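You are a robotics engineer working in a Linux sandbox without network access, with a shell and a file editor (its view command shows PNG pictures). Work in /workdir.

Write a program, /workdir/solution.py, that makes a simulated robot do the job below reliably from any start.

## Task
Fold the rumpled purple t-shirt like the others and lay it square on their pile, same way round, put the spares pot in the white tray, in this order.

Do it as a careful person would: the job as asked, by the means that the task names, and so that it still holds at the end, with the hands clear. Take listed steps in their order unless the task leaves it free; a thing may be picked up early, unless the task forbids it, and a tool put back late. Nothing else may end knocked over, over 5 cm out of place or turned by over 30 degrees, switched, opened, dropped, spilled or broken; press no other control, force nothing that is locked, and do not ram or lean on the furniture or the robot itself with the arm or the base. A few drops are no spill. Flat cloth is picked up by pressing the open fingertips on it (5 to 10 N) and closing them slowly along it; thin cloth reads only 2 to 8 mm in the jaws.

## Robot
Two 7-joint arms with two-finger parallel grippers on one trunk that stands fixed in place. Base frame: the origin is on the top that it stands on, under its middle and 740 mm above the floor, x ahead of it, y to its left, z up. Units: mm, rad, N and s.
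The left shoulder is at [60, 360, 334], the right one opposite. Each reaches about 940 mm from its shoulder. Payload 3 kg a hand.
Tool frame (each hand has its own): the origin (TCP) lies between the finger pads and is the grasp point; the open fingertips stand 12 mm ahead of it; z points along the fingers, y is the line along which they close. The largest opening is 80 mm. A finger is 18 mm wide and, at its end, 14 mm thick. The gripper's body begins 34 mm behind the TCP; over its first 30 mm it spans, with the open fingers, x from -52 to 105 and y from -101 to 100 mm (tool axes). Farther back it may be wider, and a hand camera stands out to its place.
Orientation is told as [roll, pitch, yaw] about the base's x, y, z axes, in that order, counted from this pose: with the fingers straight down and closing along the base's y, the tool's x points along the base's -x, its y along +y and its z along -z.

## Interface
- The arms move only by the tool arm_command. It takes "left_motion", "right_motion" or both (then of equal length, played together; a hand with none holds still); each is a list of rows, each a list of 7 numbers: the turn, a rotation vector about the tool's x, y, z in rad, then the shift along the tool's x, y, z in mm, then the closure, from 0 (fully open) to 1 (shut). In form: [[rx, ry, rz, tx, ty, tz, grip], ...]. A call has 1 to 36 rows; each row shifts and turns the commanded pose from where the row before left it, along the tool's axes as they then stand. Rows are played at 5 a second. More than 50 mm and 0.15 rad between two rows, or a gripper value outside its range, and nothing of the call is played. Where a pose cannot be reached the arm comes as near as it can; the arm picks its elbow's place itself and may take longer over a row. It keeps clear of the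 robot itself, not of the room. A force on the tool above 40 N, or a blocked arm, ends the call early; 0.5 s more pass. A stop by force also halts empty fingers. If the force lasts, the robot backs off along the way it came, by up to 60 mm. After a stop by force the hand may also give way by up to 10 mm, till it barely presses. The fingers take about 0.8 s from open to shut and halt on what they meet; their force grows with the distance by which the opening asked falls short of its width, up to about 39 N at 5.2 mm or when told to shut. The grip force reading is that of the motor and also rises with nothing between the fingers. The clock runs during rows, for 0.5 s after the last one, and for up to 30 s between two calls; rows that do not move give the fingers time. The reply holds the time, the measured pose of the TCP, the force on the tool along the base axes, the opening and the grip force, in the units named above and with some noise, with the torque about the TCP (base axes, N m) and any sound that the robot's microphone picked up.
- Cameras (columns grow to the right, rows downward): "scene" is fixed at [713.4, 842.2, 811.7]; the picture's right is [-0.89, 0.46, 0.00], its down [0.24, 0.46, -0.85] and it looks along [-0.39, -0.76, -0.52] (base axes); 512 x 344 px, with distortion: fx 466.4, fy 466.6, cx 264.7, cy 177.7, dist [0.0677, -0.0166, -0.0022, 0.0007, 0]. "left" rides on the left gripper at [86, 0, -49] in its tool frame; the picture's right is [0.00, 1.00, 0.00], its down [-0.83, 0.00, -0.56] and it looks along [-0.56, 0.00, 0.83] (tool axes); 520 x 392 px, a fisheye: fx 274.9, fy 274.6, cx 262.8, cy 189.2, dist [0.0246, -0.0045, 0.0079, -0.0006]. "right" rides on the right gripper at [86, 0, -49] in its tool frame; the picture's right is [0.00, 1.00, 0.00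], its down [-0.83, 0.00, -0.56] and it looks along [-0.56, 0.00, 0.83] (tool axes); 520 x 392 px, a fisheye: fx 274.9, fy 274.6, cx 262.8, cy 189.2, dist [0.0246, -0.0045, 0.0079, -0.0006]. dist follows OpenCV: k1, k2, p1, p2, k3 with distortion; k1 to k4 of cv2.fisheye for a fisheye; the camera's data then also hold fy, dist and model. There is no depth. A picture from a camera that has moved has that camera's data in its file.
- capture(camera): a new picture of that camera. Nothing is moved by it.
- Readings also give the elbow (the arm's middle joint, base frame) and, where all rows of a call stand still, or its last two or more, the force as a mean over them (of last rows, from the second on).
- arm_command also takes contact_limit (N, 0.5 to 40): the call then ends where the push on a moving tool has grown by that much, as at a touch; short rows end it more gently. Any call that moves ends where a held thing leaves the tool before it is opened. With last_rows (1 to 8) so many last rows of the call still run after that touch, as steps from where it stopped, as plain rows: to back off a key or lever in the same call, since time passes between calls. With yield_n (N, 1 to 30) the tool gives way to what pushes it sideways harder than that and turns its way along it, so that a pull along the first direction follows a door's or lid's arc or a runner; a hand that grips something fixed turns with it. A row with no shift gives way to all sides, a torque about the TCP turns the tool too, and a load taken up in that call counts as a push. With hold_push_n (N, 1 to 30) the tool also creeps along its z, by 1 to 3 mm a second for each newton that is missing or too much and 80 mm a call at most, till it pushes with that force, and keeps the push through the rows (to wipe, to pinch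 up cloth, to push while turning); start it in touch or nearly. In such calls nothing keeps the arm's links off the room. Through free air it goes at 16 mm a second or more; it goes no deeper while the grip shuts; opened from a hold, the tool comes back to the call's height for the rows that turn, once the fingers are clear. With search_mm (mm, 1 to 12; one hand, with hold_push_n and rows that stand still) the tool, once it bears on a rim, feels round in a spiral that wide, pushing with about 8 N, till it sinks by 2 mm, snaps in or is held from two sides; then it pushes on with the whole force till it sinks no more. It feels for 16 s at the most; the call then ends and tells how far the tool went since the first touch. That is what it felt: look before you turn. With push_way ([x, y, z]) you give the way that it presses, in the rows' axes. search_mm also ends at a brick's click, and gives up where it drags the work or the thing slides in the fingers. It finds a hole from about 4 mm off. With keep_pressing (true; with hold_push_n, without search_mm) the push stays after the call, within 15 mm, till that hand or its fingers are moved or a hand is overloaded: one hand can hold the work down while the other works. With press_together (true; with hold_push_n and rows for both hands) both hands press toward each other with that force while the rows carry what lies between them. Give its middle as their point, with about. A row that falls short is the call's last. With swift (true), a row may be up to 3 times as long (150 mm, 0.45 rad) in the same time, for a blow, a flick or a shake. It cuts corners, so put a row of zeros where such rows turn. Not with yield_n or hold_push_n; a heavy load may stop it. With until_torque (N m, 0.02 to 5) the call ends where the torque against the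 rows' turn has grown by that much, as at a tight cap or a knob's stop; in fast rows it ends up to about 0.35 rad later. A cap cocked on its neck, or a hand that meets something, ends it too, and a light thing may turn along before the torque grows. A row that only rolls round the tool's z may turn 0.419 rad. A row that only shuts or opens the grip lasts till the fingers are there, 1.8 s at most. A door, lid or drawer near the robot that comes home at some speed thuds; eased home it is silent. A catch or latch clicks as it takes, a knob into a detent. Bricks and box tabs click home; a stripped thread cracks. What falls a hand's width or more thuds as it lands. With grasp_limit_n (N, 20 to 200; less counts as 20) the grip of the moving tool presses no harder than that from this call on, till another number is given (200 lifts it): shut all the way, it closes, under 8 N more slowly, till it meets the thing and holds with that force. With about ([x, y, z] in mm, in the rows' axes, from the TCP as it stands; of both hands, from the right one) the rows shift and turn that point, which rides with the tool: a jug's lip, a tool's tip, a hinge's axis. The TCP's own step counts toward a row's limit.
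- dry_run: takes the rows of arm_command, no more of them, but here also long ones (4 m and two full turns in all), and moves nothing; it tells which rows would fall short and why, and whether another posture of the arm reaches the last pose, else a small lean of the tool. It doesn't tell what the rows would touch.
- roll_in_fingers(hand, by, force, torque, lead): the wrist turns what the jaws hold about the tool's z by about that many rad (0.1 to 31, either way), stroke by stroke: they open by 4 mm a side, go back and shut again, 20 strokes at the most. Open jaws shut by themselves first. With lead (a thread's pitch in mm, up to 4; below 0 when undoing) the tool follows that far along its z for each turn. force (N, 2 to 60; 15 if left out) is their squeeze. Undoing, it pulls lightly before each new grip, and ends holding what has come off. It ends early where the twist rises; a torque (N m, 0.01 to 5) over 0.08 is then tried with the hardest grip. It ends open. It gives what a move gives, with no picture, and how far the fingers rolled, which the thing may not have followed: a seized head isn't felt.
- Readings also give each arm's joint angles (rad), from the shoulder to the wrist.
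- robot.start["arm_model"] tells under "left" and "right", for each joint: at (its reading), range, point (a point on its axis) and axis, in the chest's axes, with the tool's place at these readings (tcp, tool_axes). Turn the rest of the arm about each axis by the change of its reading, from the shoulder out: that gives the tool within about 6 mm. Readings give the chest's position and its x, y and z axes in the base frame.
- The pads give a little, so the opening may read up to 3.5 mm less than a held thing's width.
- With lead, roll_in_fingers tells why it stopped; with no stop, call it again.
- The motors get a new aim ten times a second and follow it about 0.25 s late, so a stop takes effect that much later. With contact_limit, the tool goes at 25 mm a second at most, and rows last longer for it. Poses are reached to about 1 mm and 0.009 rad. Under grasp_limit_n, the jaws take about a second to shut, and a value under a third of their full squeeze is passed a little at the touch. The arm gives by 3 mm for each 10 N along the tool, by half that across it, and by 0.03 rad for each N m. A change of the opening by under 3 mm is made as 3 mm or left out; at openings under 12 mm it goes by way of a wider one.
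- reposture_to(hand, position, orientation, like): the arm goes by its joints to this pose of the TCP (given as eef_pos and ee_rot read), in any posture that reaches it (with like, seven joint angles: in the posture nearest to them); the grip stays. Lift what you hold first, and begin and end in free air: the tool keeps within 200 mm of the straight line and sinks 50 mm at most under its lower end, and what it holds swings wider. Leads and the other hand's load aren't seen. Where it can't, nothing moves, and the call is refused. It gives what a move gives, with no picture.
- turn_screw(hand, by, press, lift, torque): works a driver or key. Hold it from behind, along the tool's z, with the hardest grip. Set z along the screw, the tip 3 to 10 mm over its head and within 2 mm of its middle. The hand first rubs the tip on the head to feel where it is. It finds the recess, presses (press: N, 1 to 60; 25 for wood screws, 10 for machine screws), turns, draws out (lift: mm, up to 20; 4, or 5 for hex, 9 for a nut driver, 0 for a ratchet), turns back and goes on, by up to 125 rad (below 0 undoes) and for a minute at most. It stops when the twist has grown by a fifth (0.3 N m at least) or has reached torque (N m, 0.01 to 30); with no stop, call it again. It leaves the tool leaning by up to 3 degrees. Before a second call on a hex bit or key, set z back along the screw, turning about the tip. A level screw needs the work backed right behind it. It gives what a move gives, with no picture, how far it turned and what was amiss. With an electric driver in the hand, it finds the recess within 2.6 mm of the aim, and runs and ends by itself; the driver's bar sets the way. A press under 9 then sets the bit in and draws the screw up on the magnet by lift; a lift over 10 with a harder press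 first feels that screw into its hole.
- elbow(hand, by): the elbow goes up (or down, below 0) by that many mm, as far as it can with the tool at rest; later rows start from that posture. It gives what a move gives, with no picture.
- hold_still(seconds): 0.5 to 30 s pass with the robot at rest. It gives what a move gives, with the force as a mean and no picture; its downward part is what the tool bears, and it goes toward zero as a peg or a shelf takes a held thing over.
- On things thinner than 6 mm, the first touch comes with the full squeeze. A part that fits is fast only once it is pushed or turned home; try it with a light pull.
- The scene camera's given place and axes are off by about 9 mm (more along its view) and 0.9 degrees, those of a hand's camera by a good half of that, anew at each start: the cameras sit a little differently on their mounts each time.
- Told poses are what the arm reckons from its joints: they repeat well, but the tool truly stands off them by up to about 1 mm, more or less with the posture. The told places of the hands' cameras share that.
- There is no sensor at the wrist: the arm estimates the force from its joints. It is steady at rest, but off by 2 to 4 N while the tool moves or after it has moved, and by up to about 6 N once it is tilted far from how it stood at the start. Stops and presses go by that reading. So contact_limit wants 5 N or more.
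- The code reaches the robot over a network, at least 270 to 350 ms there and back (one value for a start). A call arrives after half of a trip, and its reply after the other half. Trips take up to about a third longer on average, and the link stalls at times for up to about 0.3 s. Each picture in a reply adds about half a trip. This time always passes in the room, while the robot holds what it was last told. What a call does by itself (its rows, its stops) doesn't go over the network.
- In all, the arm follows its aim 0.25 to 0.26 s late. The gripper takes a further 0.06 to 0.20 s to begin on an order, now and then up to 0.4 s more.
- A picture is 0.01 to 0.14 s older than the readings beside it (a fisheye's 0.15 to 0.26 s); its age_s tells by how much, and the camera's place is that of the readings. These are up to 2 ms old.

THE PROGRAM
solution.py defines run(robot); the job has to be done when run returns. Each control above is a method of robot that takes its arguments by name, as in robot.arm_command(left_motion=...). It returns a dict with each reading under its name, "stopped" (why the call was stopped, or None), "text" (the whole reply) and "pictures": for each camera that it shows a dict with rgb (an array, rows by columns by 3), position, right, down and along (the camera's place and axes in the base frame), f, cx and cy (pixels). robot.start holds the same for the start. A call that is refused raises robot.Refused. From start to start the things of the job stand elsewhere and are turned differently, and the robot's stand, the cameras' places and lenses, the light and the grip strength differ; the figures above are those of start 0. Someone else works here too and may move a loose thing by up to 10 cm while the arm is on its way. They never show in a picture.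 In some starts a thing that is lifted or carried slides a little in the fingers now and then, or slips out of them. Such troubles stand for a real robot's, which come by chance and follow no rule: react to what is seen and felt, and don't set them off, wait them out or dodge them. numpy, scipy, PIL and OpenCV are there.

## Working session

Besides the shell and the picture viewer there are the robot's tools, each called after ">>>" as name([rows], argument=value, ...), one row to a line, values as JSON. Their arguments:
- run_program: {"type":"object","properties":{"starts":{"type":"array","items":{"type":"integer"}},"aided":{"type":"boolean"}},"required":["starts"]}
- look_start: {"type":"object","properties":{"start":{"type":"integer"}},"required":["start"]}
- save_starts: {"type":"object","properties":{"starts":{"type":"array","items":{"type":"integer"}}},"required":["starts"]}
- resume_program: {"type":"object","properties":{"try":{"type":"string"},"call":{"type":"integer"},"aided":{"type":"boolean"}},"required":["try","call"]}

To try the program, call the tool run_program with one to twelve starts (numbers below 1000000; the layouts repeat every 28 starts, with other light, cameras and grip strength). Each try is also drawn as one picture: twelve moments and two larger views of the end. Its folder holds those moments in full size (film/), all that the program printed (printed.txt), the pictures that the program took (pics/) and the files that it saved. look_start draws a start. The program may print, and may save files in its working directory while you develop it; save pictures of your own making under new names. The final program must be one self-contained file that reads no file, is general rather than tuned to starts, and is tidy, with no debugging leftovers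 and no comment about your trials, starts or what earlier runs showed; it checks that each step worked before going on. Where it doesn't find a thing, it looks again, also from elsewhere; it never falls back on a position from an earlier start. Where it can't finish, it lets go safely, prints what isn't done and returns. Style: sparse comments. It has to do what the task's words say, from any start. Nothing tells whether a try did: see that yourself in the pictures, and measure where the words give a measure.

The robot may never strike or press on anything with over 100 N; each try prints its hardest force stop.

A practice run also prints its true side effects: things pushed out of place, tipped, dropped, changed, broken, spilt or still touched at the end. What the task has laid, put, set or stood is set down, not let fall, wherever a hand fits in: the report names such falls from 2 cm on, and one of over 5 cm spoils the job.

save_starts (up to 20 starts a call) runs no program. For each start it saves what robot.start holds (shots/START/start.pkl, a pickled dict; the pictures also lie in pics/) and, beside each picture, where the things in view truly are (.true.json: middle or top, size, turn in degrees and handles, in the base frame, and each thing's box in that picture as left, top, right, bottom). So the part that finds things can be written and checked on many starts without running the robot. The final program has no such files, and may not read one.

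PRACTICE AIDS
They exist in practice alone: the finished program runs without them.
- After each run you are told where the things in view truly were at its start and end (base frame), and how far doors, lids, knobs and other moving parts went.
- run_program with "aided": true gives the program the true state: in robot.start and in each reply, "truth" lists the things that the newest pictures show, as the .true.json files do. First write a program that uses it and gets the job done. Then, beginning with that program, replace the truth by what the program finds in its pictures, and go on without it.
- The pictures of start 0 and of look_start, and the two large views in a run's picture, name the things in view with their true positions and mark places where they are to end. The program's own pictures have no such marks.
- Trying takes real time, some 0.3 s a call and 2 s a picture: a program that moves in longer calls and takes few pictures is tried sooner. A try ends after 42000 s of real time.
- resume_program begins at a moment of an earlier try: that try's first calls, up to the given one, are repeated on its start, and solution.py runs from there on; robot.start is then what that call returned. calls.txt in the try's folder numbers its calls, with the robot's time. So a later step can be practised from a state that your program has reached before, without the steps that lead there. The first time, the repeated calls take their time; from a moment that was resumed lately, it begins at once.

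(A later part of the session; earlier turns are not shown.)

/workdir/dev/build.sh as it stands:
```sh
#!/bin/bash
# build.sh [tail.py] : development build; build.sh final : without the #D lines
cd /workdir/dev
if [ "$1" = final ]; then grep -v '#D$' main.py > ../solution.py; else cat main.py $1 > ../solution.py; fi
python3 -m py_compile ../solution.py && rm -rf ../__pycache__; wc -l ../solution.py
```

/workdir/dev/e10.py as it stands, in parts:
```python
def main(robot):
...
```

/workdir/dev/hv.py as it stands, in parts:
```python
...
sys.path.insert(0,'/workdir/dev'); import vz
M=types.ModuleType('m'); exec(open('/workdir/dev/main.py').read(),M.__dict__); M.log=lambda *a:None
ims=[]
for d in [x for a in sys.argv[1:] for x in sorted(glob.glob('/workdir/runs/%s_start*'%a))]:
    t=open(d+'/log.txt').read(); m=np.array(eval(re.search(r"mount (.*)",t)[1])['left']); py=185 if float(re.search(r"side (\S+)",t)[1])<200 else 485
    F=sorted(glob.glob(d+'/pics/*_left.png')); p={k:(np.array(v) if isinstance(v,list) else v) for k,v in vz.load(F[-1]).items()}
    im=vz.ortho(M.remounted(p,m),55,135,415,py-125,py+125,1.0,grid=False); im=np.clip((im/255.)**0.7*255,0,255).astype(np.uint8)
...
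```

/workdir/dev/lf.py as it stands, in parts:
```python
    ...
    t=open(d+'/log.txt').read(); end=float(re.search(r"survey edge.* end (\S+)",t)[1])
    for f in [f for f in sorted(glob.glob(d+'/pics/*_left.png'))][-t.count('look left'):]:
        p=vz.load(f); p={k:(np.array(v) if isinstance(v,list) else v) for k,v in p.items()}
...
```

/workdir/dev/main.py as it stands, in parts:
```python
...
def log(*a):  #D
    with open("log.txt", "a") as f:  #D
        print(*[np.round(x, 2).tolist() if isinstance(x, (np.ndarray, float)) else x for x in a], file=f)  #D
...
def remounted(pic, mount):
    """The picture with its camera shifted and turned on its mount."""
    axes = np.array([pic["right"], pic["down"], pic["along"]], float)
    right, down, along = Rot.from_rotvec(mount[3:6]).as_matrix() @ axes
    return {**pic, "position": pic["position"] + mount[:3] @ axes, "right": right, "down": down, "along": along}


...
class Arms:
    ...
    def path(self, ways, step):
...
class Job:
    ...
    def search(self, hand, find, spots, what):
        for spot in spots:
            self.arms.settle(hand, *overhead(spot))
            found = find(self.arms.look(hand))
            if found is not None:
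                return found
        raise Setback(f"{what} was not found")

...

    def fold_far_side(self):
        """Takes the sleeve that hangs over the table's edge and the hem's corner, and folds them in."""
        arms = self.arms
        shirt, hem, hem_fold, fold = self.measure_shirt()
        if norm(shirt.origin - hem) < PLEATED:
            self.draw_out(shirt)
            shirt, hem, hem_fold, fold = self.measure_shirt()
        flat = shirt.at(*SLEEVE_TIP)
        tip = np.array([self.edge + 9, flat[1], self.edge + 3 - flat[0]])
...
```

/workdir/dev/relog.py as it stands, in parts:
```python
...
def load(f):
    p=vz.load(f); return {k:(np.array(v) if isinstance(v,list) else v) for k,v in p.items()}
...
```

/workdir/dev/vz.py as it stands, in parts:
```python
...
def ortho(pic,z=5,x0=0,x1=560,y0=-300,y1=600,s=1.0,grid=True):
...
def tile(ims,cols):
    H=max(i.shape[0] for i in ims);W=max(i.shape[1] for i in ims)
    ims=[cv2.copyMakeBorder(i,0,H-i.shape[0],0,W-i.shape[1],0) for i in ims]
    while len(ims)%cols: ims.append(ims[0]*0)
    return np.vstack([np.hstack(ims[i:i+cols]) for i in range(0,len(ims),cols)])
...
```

View /tmp/m.png

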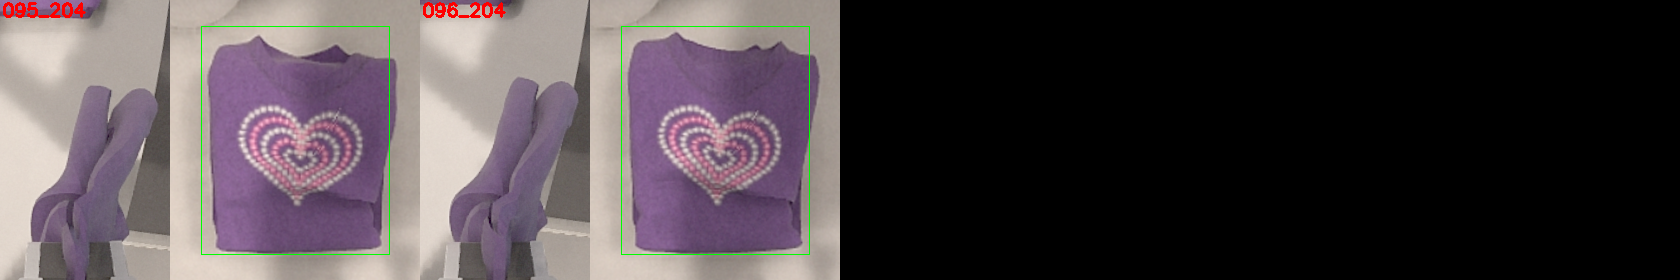

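```bash
cd /workdir && dev/build.sh final && cmp solution.py dev/solution_094.py && cat > /tmp/c.py <<'E'
import sys,glob,re,types,numpy as np,cv2
sys.path.insert(0,'/workdir/dev'); import vz
M=types.ModuleType('m'); exec(open('/workdir/dev/main.py').read(),M.__dict__); M.log=lambda *a:None
ims=[]
for n in (204,209,210,205,208,211):
    d='/workdir/runs/094_start%d'%n; t=open(d+'/log.txt').read(); m=np.array(eval(re.search(r"mount (.*)",t)[1])['left']); py=185 if float(re.search(r"side (\S+)",t)[1])<200 else 485
    F=sorted(glob.glob(d+'/pics/*_left.png'))[1:]; k=0; P={}; step=None
    for l in t.split('\n'):
        if l.startswith('STEP'): step=l[5:]
        if 'look left' in l: P.setdefault(step,[]).append(F[k]); k+=1
    p={k:(np.array(v) if isinstance(v,list) else v) for k,v in vz.load(P['fold_far_side'][0]).items()}
    im=vz.ortho(M.remounted(p,m),6,220,480,py-430,py-110,1.0,grid=False); im=cv2.resize(im,None,fx=1.6,fy=1.6,interpolation=cv2.INTER_CUBIC)
    g=im.mean(2); mk=(im[...,0].astype(int)-im[...,1]>15); lo,hi=np.percentile(g[mk],(0.5,99.5)); g=np.clip((g-lo)/(hi-lo)*220,0,255).astype(np.uint8)
    r=cv2.cvtColor(g,cv2.COLOR_GRAY2BGR); cv2.putText(r,str(n),(5,22),0,0.8,(0,0,255),2); ims.append(r)
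cv2.imwrite('/tmp/m.png',vz.tile(ims,3))
E
python3 /tmp/c.py
```

```text
1096 ../solution.py
```

View /tmp/m.png

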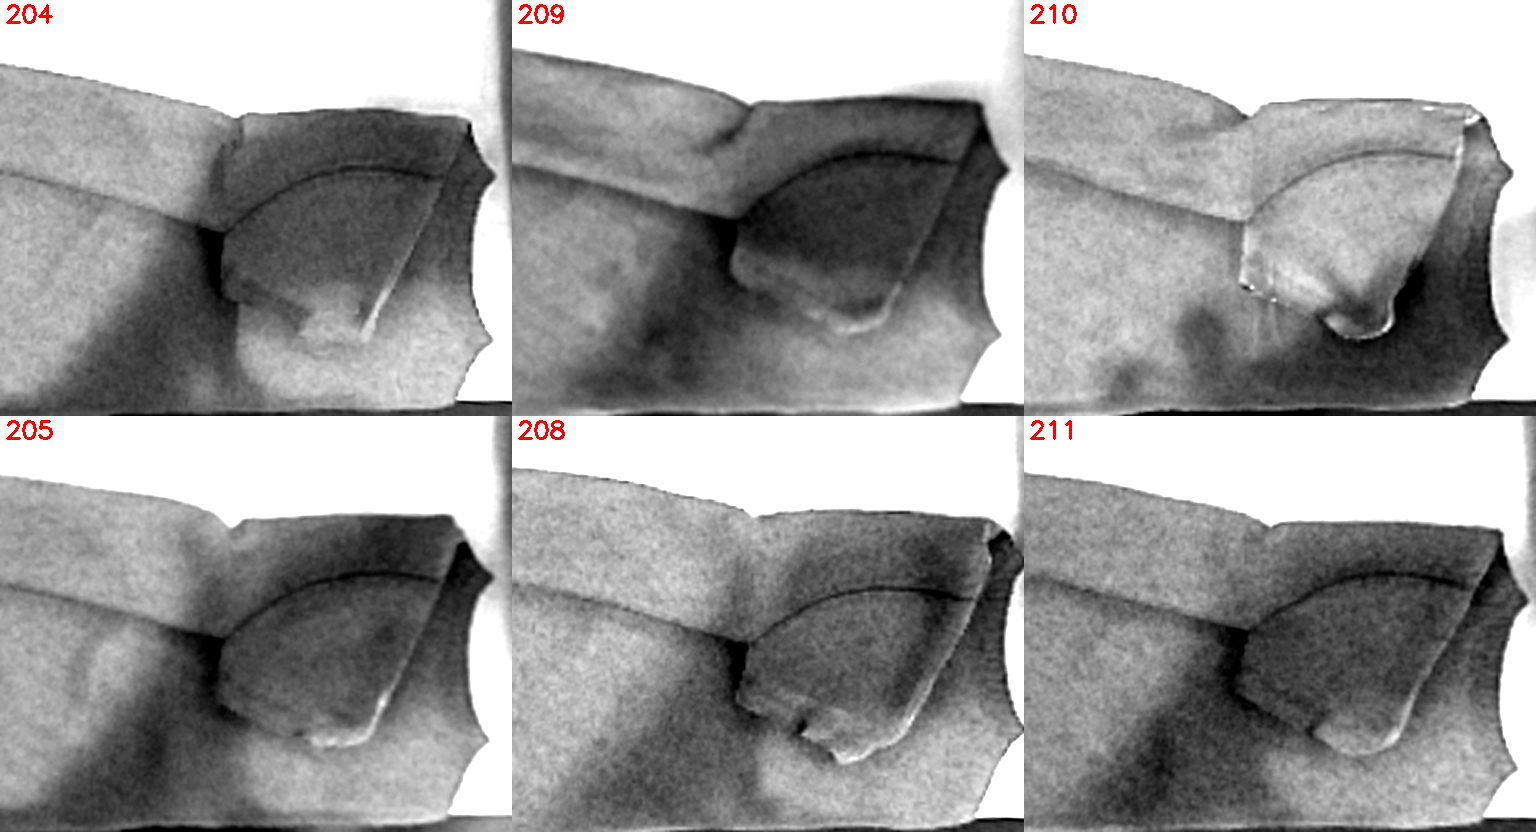

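```bash
cd /workdir; ls; wc -l solution.py; cmp solution.py dev/solution_094.py && echo same; ls dev | head -100
```

```text
dev
pics
runs
shots
solution.py
start0
1096 solution.py
same
build.sh
cal.py
cal2.py
cal3.py
cam.py
e1.py
e10.py
e11.py
e12.py
e13.py
e14.py
e2.py
e3.py
e4.py
e5.py
e6.py
e7.py
e8.py
e9.py
ep.py
exp.txt
fake.py
fin.py
fin2.py
fk.py
fk2.py
fk3.py
fk4.py
fk5.py
fk6.py
fk7.py
fp.py
fp2.py
fp3.py
gw.py
hangview.py
hc.py
hemc.py
hemv.py
hv.py
idn.py
kin.py
last.sh
laytail.py
lf.py
lib0.py
lk.py
lp.sh
lr.py
lr.sh
lr2.py
lv.sh
main.py
main_025.py
main_037.py
main_041.py
main_047.py
main_055.py
main_056.py
main_057.py
main_058.py
main_068.py
main_069.py
main_070.py
main_072.py
main_080.py
main_082.py
main_084.py
main_087.py
main_089.py
main_094.py
mktail.py
mont.py
outl.pkl
pl.py
pr.py
quad.py
reg.py
relog.py
rep.sh
sc.py
show.sh
solution_088.py
solution_089.py
solution_094.py
spread.py
st3.py
sub.py
sv.py
t1.py
t2.py
t3.py
t4.py
t5.py
t6.py
t7.py
tail.py
tail_dry.py
tail_dry2.py
tail_pot.py
```

```bash
cd /workdir; sed -n 1,560p solution.py
```

```text
"""Folds the rumpled t-shirt, lays it on the pile, then puts the spares pot in the white tray.

The shirt is hung from a sleeve, spread face down by one side, folded in three lengthwise and in
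half across, and turned over on to the pile. Lengths are in mm, angles in degrees.
"""
import re
from contextlib import suppress
from itertools import combinations

import cv2
import numpy as np
from numpy.linalg import norm
from scipy.ndimage import gaussian_filter1d
from scipy.optimize import least_squares
from scipy.spatial.transform import Rotation as Rot
from scipy.stats import skew

HANDS = ("left", "right")
SHOULDER = {"left": np.array([60.0, 360.0, 334.0]), "right": np.array([60.0, -360.0, 334.0])}
FINGERS_DOWN = np.diag([-1.0, 1.0, -1.0])
CAMERA_PLACE, CAMERA_TILT = np.array([86.0, 0.0, -49.0]), 34.0
HAND_SPHERES = np.array([[0, -75, -60, 27], [0, -35, -60, 27], [0, 35, -60, 27], [0, 75, -60, 27],
                         [0, -45, -8, 14], [0, 45, -8, 14], [-36, 0, -55, 18], [88, 0, -50, 20],
                         [0, 0, -130, 46], [0, 0, -210, 52]], float)
GRID_X, GRID_Y = np.arange(-60.0, 640.0), np.arange(-860.0, 740.0)
UP = np.array([0.0, 0.0, 1.0])
AJAR, SHUT = 0.4, 1.0

SHIRT_LENGTH, SHIRT_HALF_WIDTH = 411.0, 140.0
PLEATED = 430.0  # a shorter diagonal from the neck to the hem shows a pleat across the back
SLEEVE_TIP = (-80.0, 240.0)  # from the neck, along and across the shirt
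FOLDED_LENGTH, FOLDED_WIDTH, PILE_TOP = 227.0, 187.0, 41.0
STRIP_WIDTH = 165.0  # narrower than the pile, as the side folds open a little while the packet hangs
TAPER = 12.0  # by which the strip is narrower at the hem, so that this stays hidden under the chest
SLIP = 14.0  # by which the packet's collar half grows when the fingers gather its fold
INSET = (22.0, 30.0)  # of the left and the right hand from the packet's sides
POT_MIDDLE, POT_GRIP, GRIP_OVER_RIM = 17.0, 25.0, 39.0
TRAY_HALF = np.array([65.0, 50.0])


class Setback(Exception):
    """A step did not work."""


class Blocked(Setback):
    """A move fell short."""


class Missed(Setback):
    """A grasp came up empty and disturbed nothing, so the step can be repeated."""


# ---------------------------------------------------------------- geometry

def unit(v):
    return np.asarray(v, float) / norm(v)


def heading(angle):
    return np.array([np.cos(np.radians(angle)), np.sin(np.radians(angle))])


def bearing(v):
    return np.degrees(np.arctan2(v[1], v[0]))


def farthest(points, direction):
    return points[np.argmax(points @ direction)]


def turn(axis, angle):
    return Rot.from_rotvec(np.radians(angle) * np.asarray(axis, float)).as_matrix()


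def tool(yaw=0.0, pitch=0.0, roll=0.0):
    """Turned about the vertical, then with the wrist leant to +x (pitch) and to -y (roll)."""
    return Rot.from_euler("zyx", [yaw, pitch, roll], degrees=True).as_matrix() @ FINGERS_DOWN


def pointing(fingers, camera_side=UP, spin=0.0):
    z = unit(fingers)
    x = unit(camera_side - z * (z @ camera_side))
    return np.stack([x, np.cross(z, x), z], 1) @ turn(UP, spin)


def leaning(way, lean):
    """Fingers down, with the camera and the wrist's lean toward a level direction."""
    way = np.array([*way, 0.0])
    return turn(np.cross(UP, way), lean) @ pointing(-UP, way)


def overhead(camera, tilt=0.0):
    Q = tool(0, CAMERA_TILT + tilt)
    return np.asarray(camera, float) - Q @ CAMERA_PLACE, Q, AJAR


def wrist_room(hand, p, Q):
    """How much farther the wrist is from the shoulder than in the fully bent arm."""
    joint = p - 210 * Q[:, 2] - SHOULDER[hand]
    to_elbow = 320 * UP + 0.3 * joint * [1, 1, 0] - joint
    return norm(joint + 88 * unit(to_elbow - Q[:, 2] * (to_elbow @ Q[:, 2]))) - 212


def within_reach(hand, p, yaw, pitch, room=15):
    """The pose, moved and leant as far as needed for the arm to be neither too bent nor too straight."""
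    aside = p[1] - SHOULDER[hand][1]
    p = np.array([max(p[0], SHOULDER[hand][0] + np.sqrt(max(0.0, 188 ** 2 - aside ** 2))), p[1], p[2]])
    while wrist_room(hand, p, tool(yaw, pitch)) < room and pitch < 45:
        pitch += 1
    while wrist_room(hand, p, tool(yaw, pitch)) > 470 and pitch > 0:
        pitch -= 1
    p[2] = max(p[2], pitch - 2)
    return p, tool(yaw, pitch)


def approaches(p, leans):
    """The right hand's leaning postures at p, those clearest of the post and of its own base first."""
    def merit(azimuth, lean):
        Q = turn(UP, azimuth) @ tool(0, lean)
        centres, radii = p + HAND_SPHERES[:, :3] @ Q.T, HAND_SPHERES[:, 3]
        post = norm(centres[:, :2], axis=1) - radii - np.where(centres[:, 2] < 130, 62, 22)
        base = norm((centres - SHOULDER["right"])[:, :2], axis=1) - radii - np.where(centres[:, 2] < 45, 90, 70)
        return min(post.min(), base.min(), wrist_room("right", p, Q), 50) - 0.1 * abs(azimuth) - 3 * lean, Q
    rated = [merit(azimuth, lean) for azimuth in range(-90, 91, 10) for lean in leans]
    return [Q for _, Q in sorted(rated, key=lambda pair: -pair[0])]


def joints_for(model, p, Q, guess):
    """Joint angles near a guess, above all in the third joint, for a pose in the chest's frame."""
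    def error(q):
        place, rotation = np.array(model["tcp"], float), np.array(model["tool_axes"], float).T
        for point, axis, angle in reversed(list(zip(model["point"], model["axis"], q - model["at"]))):
            R = Rot.from_rotvec(angle * unit(axis)).as_matrix()
            place, rotation = point + R @ (place - point), R @ rotation
        return np.r_[place - p, 300 * Rot.from_matrix(rotation @ Q.T).as_rotvec(), (q - guess) * [3, 1, 9, 1, 1, 1, 1]]
    low, high = (np.array(model["range"]) + [0.05, -0.05]).T
    return least_squares(error, np.clip(guess, low + 0.01, high - 0.01), bounds=(low, high), max_nfev=30).x


def rows_between(poses):
    return [[float(x) for x in (*Rot.from_matrix(R.T @ Q).as_rotvec(), *(R.T @ (q - p)), closure)]
            for (p, R, _), (q, Q, closure) in zip(poses, poses[1:])]


class Frame:
    """Coordinates on the table: u along a direction, v to the right of it."""

    def __init__(self, origin, along):
        self.origin, self.U = np.asarray(origin, float), unit(along)
        self.V = np.array([self.U[1], -self.U[0]])

    def at(self, u, v, *z):
        return np.array([*(self.origin + u * self.U + v * self.V), *z])

    def of(self, points):
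        return (points - self.origin) @ self.U, (points - self.origin) @ self.V


# ---------------------------------------------------------------- cameras

def project(pic, points):
    d = np.asarray(points, float) - pic["position"]
    x, y, z = d @ pic["right"], d @ pic["down"], d @ pic["along"]
    r = np.hypot(x, y) + 1e-9
    t = np.arctan2(r, z)
    scale = t * np.polyval([*pic["dist"][::-1], 1], t * t) / r
    return np.stack([x * scale * pic["f"] + pic["cx"], y * scale * pic["fy"] + pic["cy"]], -1)


def rays(pic, pixels):
    a, b = (pixels[..., 0] - pic["cx"]) / pic["f"], (pixels[..., 1] - pic["cy"]) / pic["fy"]
    t = r = np.hypot(a, b) + 1e-9
    for _ in range(8):
        t = r / np.polyval([*pic["dist"][::-1], 1], t * t)
    local = np.stack([a / r * np.sin(t), b / r * np.sin(t), np.cos(t)], -1)
    return local @ np.array([pic["right"], pic["down"], pic["along"]])


def on_plane(pic, pixels, level, axis=2):
    d = rays(pic, pixels)
    return pic["position"] + d * ((level - pic["position"][axis]) / d[..., axis])[..., None]


def remounted(pic, mount):
    """The picture with its camera shifted and turned on its mount."""
    axes = np.array([pic["right"], pic["down"], pic["along"]], float)
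    right, down, along = Rot.from_rotvec(mount[3:6]).as_matrix() @ axes
    return {**pic, "position": pic["position"] + mount[:3] @ axes, "right": right, "down": down, "along": along}


def from_above(pic, image, z):
    """An image laid on to the table grid at height z."""
    X, Y = np.meshgrid(GRID_X, GRID_Y, indexing="ij")
    pixels = project(pic, np.stack([X, Y, np.full_like(X, z)], -1)).astype(np.float32)
    return cv2.remap(np.asarray(image, np.float32), pixels[..., 0], pixels[..., 1], cv2.INTER_LINEAR)


def tints(pic):
    """Blue and red against green (log ratios), with the light's colour taken out."""
    image = cv2.GaussianBlur(np.asarray(pic["rgb"], np.float32), (0, 0), 0.7) + 4
    r, g, b = np.moveaxis(np.log(image), 2, 0)
    blue, red = b - g, r - g
    pale = (image.mean(2) > 80) & (image.max(2) < 250) & (np.abs(blue) < 0.25) & (np.abs(red) < 0.3)
    if pale.sum() > 500:
        return blue - np.median(blue[pale]), red - np.median(red[pale])
    return blue, red


def purple(pic):
    """Above zero where there is purple cloth, in warm light or in cool shade."""
    blue, red = tints(pic)
    return np.minimum(blue - 0.18, 0.65 * blue + red - 0.26)


def pink(blue, red, depth=1.0):
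    return (red > 0.25 * depth) & (red > blue + 0.12 * depth) & (blue > 0.03)


def brightness(pic):
    return np.log(np.asarray(pic["rgb"], np.float32).mean(2) + 8)


def past_gripper(pic):
    """Where the picture shows the room rather than the hand's own fingers."""
    clear = np.ones(pic["rgb"].shape[:2])
    clear[275:, :205] = clear[275:, 315:] = clear[345:] = 0
    return clear


def contours(mask):
    found = cv2.findContours(mask.astype(np.uint8), cv2.RETR_EXTERNAL, cv2.CHAIN_APPROX_NONE)[0]
    return sorted(found, key=cv2.contourArea, reverse=True)


def closed(mask, gap):
    return cv2.morphologyEx(mask.astype(np.uint8), cv2.MORPH_CLOSE, np.ones((gap, gap)))


def on_table(contour):
    return contour[:, 0, ::-1] + np.array([GRID_X[0], GRID_Y[0]])


# ---------------------------------------------------------------- finding things

def find_shirt(pic, y_limit, z=4.0):
    """The loose shirt's outline, counter-clockwise."""
    found = contours((from_above(pic, purple(pic), z) > 0) & (GRID_Y < y_limit))
    if found and cv2.contourArea(found[0]) > 8000:
        return on_table(found[0])


def find_cuff(outline):
    """A short straight edge between two square corners: each corner with its inward direction."""
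    if outline is None:
        return None
    ring = gaussian_filter1d(np.tile(outline, (3, 1)), 2, axis=0)
    walked = np.r_[0, np.cumsum(norm(np.diff(ring, axis=0), axis=1))]
    ring = np.stack([np.interp(np.arange(walked[-1]), walked, ring[:, k]) for k in (0, 1)], 1)
    best, cuff = 2.7, None
    for i in range(len(ring) // 3, 2 * len(ring) // 3):
        for j in range(i + 78, i + 100, 3):
            edge = Frame(ring[i + 7], ring[j - 7] - ring[i + 7])
            ends, sides = ring[[i - 3, j + 3]], [unit(ring[i - 17] - ring[i - 3]), unit(ring[j + 17] - ring[j + 3])]
            cost = np.abs(edge.of(ring[i + 7:j - 7])[1]).mean() + 3 * sum(norm(s + edge.V) for s in sides)
            if cost < best:
                best = cost
                cuff = [(p + s * edge.of(p)[1], unit(s + k * edge.U)) for p, s, k in zip(ends, sides, (1, -1))]
    return cuff


def find_print(pic, z):
    """The points of the heart that is printed on a shirt's front."""
    blue, red = tints(pic)
    less_blue = cv2.morphologyEx(from_above(pic, blue - red, z), cv2.MORPH_BLACKHAT, np.ones((61, 61)))
    cloth = from_above(pic, purple(pic), z) > 0.1
    inside = cv2.drawContours(np.zeros(cloth.shape, np.uint8), contours(closed(cloth, 15)), -1, 1, -1)
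    rest = cv2.erode(inside, np.ones((9, 9))) * ((less_blue > 0.12) | ~cloth)
    _, labels, stats, _ = cv2.connectedComponentsWithStats(closed(rest, 11))
    for label, (_, _, width, height, area) in enumerate(stats):
        if label and 5000 < area < 11000 and max(width, height) < 140:
            return np.argwhere(labels == label) + [GRID_X[0], GRID_Y[0]]


def find_heart(pic):
    heart = find_print(pic, PILE_TOP)
    return None if heart is None else heart.mean(0)


def find_pile(pic, top=PILE_TOP):
    """The pile's frame (u runs from the collars to the heart's tip), its length and its width."""
    heart = find_print(pic, top)
    if heart is None:
        return None
    for contour in contours(from_above(pic, purple(pic), top - 8) > 0):
        outline = on_table(cv2.convexHull(contour)).astype(np.float32)
        if cv2.pointPolygonTest(outline, tuple(heart.mean(0)), False) > 0:
            a, b, c, _ = cv2.boxPoints(cv2.minAreaRect(outline))
            across, along = sorted((b - a, c - b), key=lambda side: abs(skew(heart @ side)))
            if 190 < norm(along) < 270 and 150 < norm(across) < 230:
                return Frame((a + c) / 2, along * np.sign(skew(heart @ along))), norm(along), norm(across)


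def find_edge(pic):
    """Points where the table's top gives way to the dark floor, unless its front face shows in between."""
    clear = cv2.erode(from_above(pic, past_gripper(pic), 0), np.ones((21, 21))) > 0.99
    level = cv2.GaussianBlur(from_above(pic, brightness(pic), 0), (0, 0), 1.5)
    drop = (level[:-6] - level[6:]) * (clear[:-6] & clear[6:]) * (GRID_X[3:-3, None] > 380)
    columns = np.flatnonzero((np.abs(GRID_Y - pic["position"][1]) < 350) & (GRID_Y % 10 == 0))
    rows = drop[:, columns].argmax(0)
    points = np.stack([GRID_X[rows + 3], GRID_Y[columns], 0 * rows], 1)[drop[rows, columns] > 0.35]
    if len(points) >= 10:
        points = points[np.abs(points[:, 0] - np.median(points[:, 0])) < 10]
    if len(points) >= 10 and pic["position"][0] < points[0, 0] + 10:
        return points


def find_pot(pic):
    """Where the pot stands. From straight above, only a pale ring shows round its label."""
    blue, red = tints(pic)
    on_shirt = cv2.blur(((purple(pic) > 0) & (blue > red)).astype(np.float32), (31, 31)) > 0.08
    for contour in (c for depth in (1.0, 0.6, 0.4) for c in contours(closed(pink(blue, red, depth) & ~on_shirt, 5))):
        m = cv2.moments(cv2.convexHull(contour))
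        if m["m00"] > 20:
            place = on_plane(pic, np.array([m["m10"], m["m01"]]) / m["m00"], POT_MIDDLE)
            sight = place - pic["position"]
            if 28 < np.sqrt(m["m00"]) * norm(sight) / pic["f"] < 52 and sight @ pic["along"] > 0:
                return place[:2]


def find_tray(pic, near=None):
    """The tray's frame: four straight rims of the right size round a plain, pale floor.

    Near a known frame, two rims will do.
    """
    blue, red = tints(pic)
    pale = (np.abs(blue) < 0.2) & (np.abs(red) < 0.2)
    pale = cv2.erode(from_above(pic, pale * past_gripper(pic), 20), np.ones((9, 9))) > 0.9
    by_pot = cv2.dilate(from_above(pic, pink(blue, red), 20), np.ones((25, 25))) > 0.5
    level = cv2.GaussianBlur(from_above(pic, brightness(pic), 20), (0, 0), 1.3)
    slope = np.stack(np.gradient(level), -1) * pale[..., None]
    X, Y = np.meshgrid(GRID_X[::2], GRID_Y[::2], indexing="ij")

    def halved(image):
        return np.pad(cv2.resize(image.astype(np.float32), X.shape[::-1], interpolation=cv2.INTER_AREA), 45)

    def mean_at(image, offsets):
        corners = np.round(np.array(offsets) / 2).astype(int) + 45
        return sum(image[i:i + X.shape[0], j:j + X.shape[1]] for i, j in corners) / len(offsets)

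    busy = halved((np.minimum(norm(slope, axis=2) / 0.02, 1) + ~pale) * ~by_pot)
    best, tray = 0.38 if near else 0.55, None
    for angle in [bearing(near.U)] if near else range(0, 180, 4):
        f, steps = Frame((0, 0), heading(angle)), np.linspace(-1, 1, 7)
        rim = halved(np.clip((np.abs(slope @ f.U) - np.abs(slope @ f.V)) / 0.015, -1, 1))
        rim = cv2.GaussianBlur(rim, (0, 0), 1)
        sides = [mean_at(rim, [f.at(u, 34 * t) for t in steps]) for u in (-62, 62)]
        sides += [-mean_at(rim, [f.at(48 * t, v) for t in steps]) for v in (-47, 47)]
        if near:
            sides = [np.maximum(*sides[:2]), np.maximum(*sides[2:])]
        floor = mean_at(busy, [f.at(u, v) for u in (-32, 0, 32) for v in (-18, 0, 18)])
        score = (np.mean(sides, 0) + np.min(sides, 0) - floor) / 2
        if near:
            score *= np.hypot(X - near.origin[0], Y - near.origin[1]) < 12
        if score.max() > best:
            best, tray = score.max(), Frame((X.flat[score.argmax()], Y.flat[score.argmax()]), f.U)
    return tray


def largest_cloth(pic):
    found = contours(purple(pic) > 0)
    if not found or cv2.contourArea(found[0]) < 1500:
        raise Setback("no cloth hangs where it should")
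    return found[0]


def lowest_ray(pic):
    """The line of sight to the lowest point of the shirt that hangs before a level camera.

    The hem's opening is too dark to show a colour, so dark patches count unless they reach down to the table.
    """
    grey = cv2.blur(np.asarray(pic["rgb"], np.float32).mean(2), (3, 3))
    cloth = cv2.drawContours(np.zeros(grey.shape, np.uint8), [largest_cloth(pic)], 0, 1, -1)
    for patch in contours((grey < np.median(grey[cloth > 0]) + 22) & (cloth == 0))[:40]:
        if rays(pic, patch[:, 0].astype(float))[:, 2].min() > -0.12:
            cv2.drawContours(cloth, [patch], 0, 1, -1)
    lines = rays(pic, contours(cv2.morphologyEx(cloth, cv2.MORPH_OPEN, np.ones((5, 5))))[0][:, 0].astype(float))
    return pic["position"], unit(lines[lines[:, 2] < lines[:, 2].min() + 0.006].mean(0))


def tip_ray(pic, near):
    """The line of sight to the lower left corner of the sleeve that hangs over the table's edge."""
    outline = on_plane(pic, largest_cloth(pic)[:, 0].astype(float), near[0], 0)
    outline = outline[norm(outline - near, axis=1) < 90]
    if not len(outline):
        raise Setback("the sleeve does not hang over the table's edge")
    out = outline @ [0, 0.6, -0.8]
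    return pic["position"], unit(outline[out > out.max() - 1].mean(0) - pic["position"])


def find_corner(pic, frame, z):
    """How far to the left the hanging packet's collar half reaches at its lower end."""
    outline = np.concatenate(contours(purple(pic) > 0)[:4] or [np.zeros((1, 1, 2))])[:, 0].astype(float)
    outline = on_plane(pic, outline[rays(pic, outline)[:, 2] < -0.5], z)[:, :2]
    u, v = frame.of(outline)
    outline = outline[(np.abs(u) < 80) & (v < -30) & (v > -150)]
    if len(outline) > 20:
        lobe = outline[norm(outline - farthest(outline, -frame.V - frame.U), axis=1) < 15]
        return -frame.of(farthest(lobe, -frame.V - 0.6 * frame.U))[1]


def crossing(lines):
    """The point nearest to some lines, and its greatest distance from them."""
    across = [np.eye(3) - np.outer(d, d) for _, d in lines]
    point = np.linalg.solve(sum(across), sum(A @ o for A, (o, _) in zip(across, lines)))
    return point, max(norm(A @ (point - o)) for A, (o, _) in zip(across, lines))


def calibrate(pics):
    """The camera's true seat on its mount: that under which its pictures agree about the landmarks."""
    def pixel(pic, place, z):
        return None if place is None else project(pic, [*place, z])

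    def miss(pic, seen, point):
        d, w = rays(pic, seen), point - pic["position"]
        return (w - d * (d @ w)) / (1 + norm(w) / 400)

    def residuals(x, with_pot):
        r = [x[:3] / 4, x[3:6] / 0.007, [(x[10] - PILE_TOP) / 4]]
        for pic, (pot, heart, edge) in zip(pics, marks):
            pic = remounted(pic, x)
            if pot is not None and with_pot:
                r.append(miss(pic, pot, np.array([*x[6:8], POT_MIDDLE])))
            if heart is not None:
                r.append(miss(pic, heart, x[8:11]))
            if edge is not None:
                r.append((on_plane(pic, edge, 0)[:, 0] - x[11]) / np.sqrt(len(edge) / 2))
        return np.concatenate(r)

    marks = []
    for pic in pics:
        edge = find_edge(pic)
        marks.append((pixel(pic, find_pot(pic), POT_MIDDLE), pixel(pic, find_heart(pic), PILE_TOP),
                      None if edge is None else project(pic, edge)))
    for with_pot in (True, False):
        x = np.array([0.0] * 6 + [*pics[0]["position"][:2]] * 2 + [PILE_TOP, pics[0]["position"][0]])
        for loss in ("linear", "soft_l1"):
            x = least_squares(residuals, x, loss=loss, f_scale=1.5, x_scale=[5] * 3 + [0.01] * 3 + [50] * 6,
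                              args=(with_pot,)).x
        if np.abs(residuals(x, with_pot)).max() < 5:
            return x[:6]
    return np.zeros(6)


# ---------------------------------------------------------------- moving

class Arms:
    def __init__(self, robot):
        self.robot, self.reply = robot, robot.start
        self.aim = {hand: self.measured(hand, 0.0) for hand in HANDS}
        self.mount = {hand: np.zeros(6) for hand in HANDS}

    def measured(self, hand, closure):
        rotation = Rot.from_euler("xyz", self.reply[hand + "_ee_rot"]).as_matrix() @ FINGERS_DOWN
        return np.array(self.reply[hand + "_eef_pos"], float), rotation, closure

    def place(self, hand):
        return self.aim[hand][0]

    def width(self, hand):
        return self.reply[hand + "_width"]

    def holds(self, hand):
        return self.aim[hand][2] == SHUT and self.width(hand) > 1.2

    def look(self, hand):
        reply = self.robot.capture(camera=hand)
        return remounted(reply["pictures"][hand], self.mount[hand])

    def path(self, ways, step):
        at = {hand: self.aim[hand] for hand in HANDS if any(hand in way for way in ways)}
        path = []
        for way in ways:
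            legs, rows = {}, way.get("rows", 1)
            for hand, (p, R, g) in at.items():
                goal = (*way.get(hand, ()), None, None, None)
                q, Q, c = (old if new is None else new for old, new in zip((p, R, g), goal))
                twist = Rot.from_matrix(R.T @ Q).as_rotvec()
                legs[hand] = p, q - p, R, twist, c, g - c
                rows = max(rows, int(np.ceil(max(norm(q - p) / step, norm(twist) / 0.13))))
            for t in np.linspace(0, 1, rows + 1)[1:]:
                at = {hand: (p + t * shift, R @ Rot.from_rotvec(t * twist).as_matrix(), c + (1 - t) * back)
                      for hand, (p, shift, R, twist, c, back) in legs.items()}
                path.append(at)
        return path

    def go(self, *ways, step=45.0, **options):
        """Moves through ways, each {hand: (place, rotation, closure), "rows": least number of rows}.

        Parts that are None or left out stay. Returns whether a contact_limit ended the move.
        """
        path, resumes_left = self.path(ways, step) if any(ways) else [], 3
        while path:
            part, path, motions = path[:36], path[36:], {}
            held = [hand for hand in part[0] if self.holds(hand) and all(at[hand][2] == SHUT for at in part)]
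            for hand in part[0]:
                motions[hand + "_motion"] = rows_between([self.aim[hand]] + [at[hand] for at in part])
            self.reply = self.robot.arm_command(**motions, **options)
            ended = self.reply["stopped"] or ("out of reach" in self.reply["text"] and "out of reach")
            for hand, goal in part[-1].items():
                actual = self.measured(hand, goal[2])
                drifted = abs(goal[0][2]) > 30 and norm(actual[0] - goal[0]) > 2.5
                self.aim[hand] = actual if ended or drifted else goal
            if not all(self.holds(hand) for hand in held) or "held thing left" in (self.reply["stopped"] or ""):
                raise Setback("what was held slipped from the fingers")
            if self.reply["stopped"] and "contact_limit" in options:
                return True
            row = self.row_to_resume(len(part))
            if row and resumes_left:
                resumes_left -= 1
                self.aim.update({hand: self.measured(hand, goal[2]) for hand, goal in part[row - 1].items()})
                path = self.path([part[row - 1]], 15) + part[row:] + path
            elif self.reply["stopped"] or any(norm(self.place(hand) - at[0]) > 25 for hand, at in part[-1].items()):
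                raise Blocked(f"a move ended early ({ended})")
        return False

    def row_to_resume(self, rows):
        """Where to go on after a passing jolt on the table top, or after the arms just failed to clear each other."""
        jolt = re.search(r"row (\d+) \((\w+) hand\): the force on the tool passed", self.reply["stopped"] or "")
        if jolt and 0 < self.place(jolt[2])[2] < 32 and norm(self.reply[jolt[2] + "_force"]) < 15:
            return int(jolt[1])
        near = re.search(r"row (\d+): the arm would meet the other arm; short by ([\d.]+) mm", self.reply["text"])
        if near and int(near[1]) < rows and float(near[2]) < 15 and not self.reply["stopped"]:
            return int(near[1]) + 1

    def reaches(self, hand, places, Q):
        rows = rows_between([self.aim[hand]] + [(p, Q, self.aim[hand][2]) for p in places])
        return "every row is in reach" in self.robot.dry_run(**{hand + "_motion": rows})["text"]

    def settle(self, hand, p, Q, closure=None, swing=0.0):
        """Goes by the joints to a pose, with the wrist unwound and the elbow up or swung outward."""
        side, p = 1 if hand == "left" else -1, np.asarray(p, float)
        base = -side * np.arctan2(*(p - 210 * Q[:, 2] - SHOULDER[hand])[1::-1])
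        roll = side * np.arctan2(-Q[0, 1], Q[1, 1])
        guess = [base - swing, swing / 2, swing, 2.1, -swing / 2, 1.3, base + roll - 2 * np.pi * (roll > 1.8)]
        like = joints_for(self.robot.start["arm_model"][hand], p - self.robot.start["chest position"], Q, guess)
        try:
            self.reply = self.robot.reposture_to(
                hand=hand, position=[float(x) for x in p], like=[float(x) for x in like],
                orientation=[float(x) for x in Rot.from_matrix(Q @ FINGERS_DOWN).as_euler("xyz")])
        except self.robot.Refused as refusal:
            raise Setback(f"a pose is out of reach ({refusal})") from None
        if self.reply["stopped"]:
            self.aim[hand] = self.measured(hand, self.aim[hand][2])
            raise Setback(f"a move ended early ({self.reply['stopped']})")
        self.aim[hand] = p, Q, self.aim[hand][2]
        if closure is not None and closure != self.aim[hand][2]:
            self.go({hand: (None, None, closure)})

    def pinch(self, spots, inward, z=12.3, slide=0.0):
        """Presses the open fingertips on the cloth and closes them; an empty hand tries again farther in."""
```

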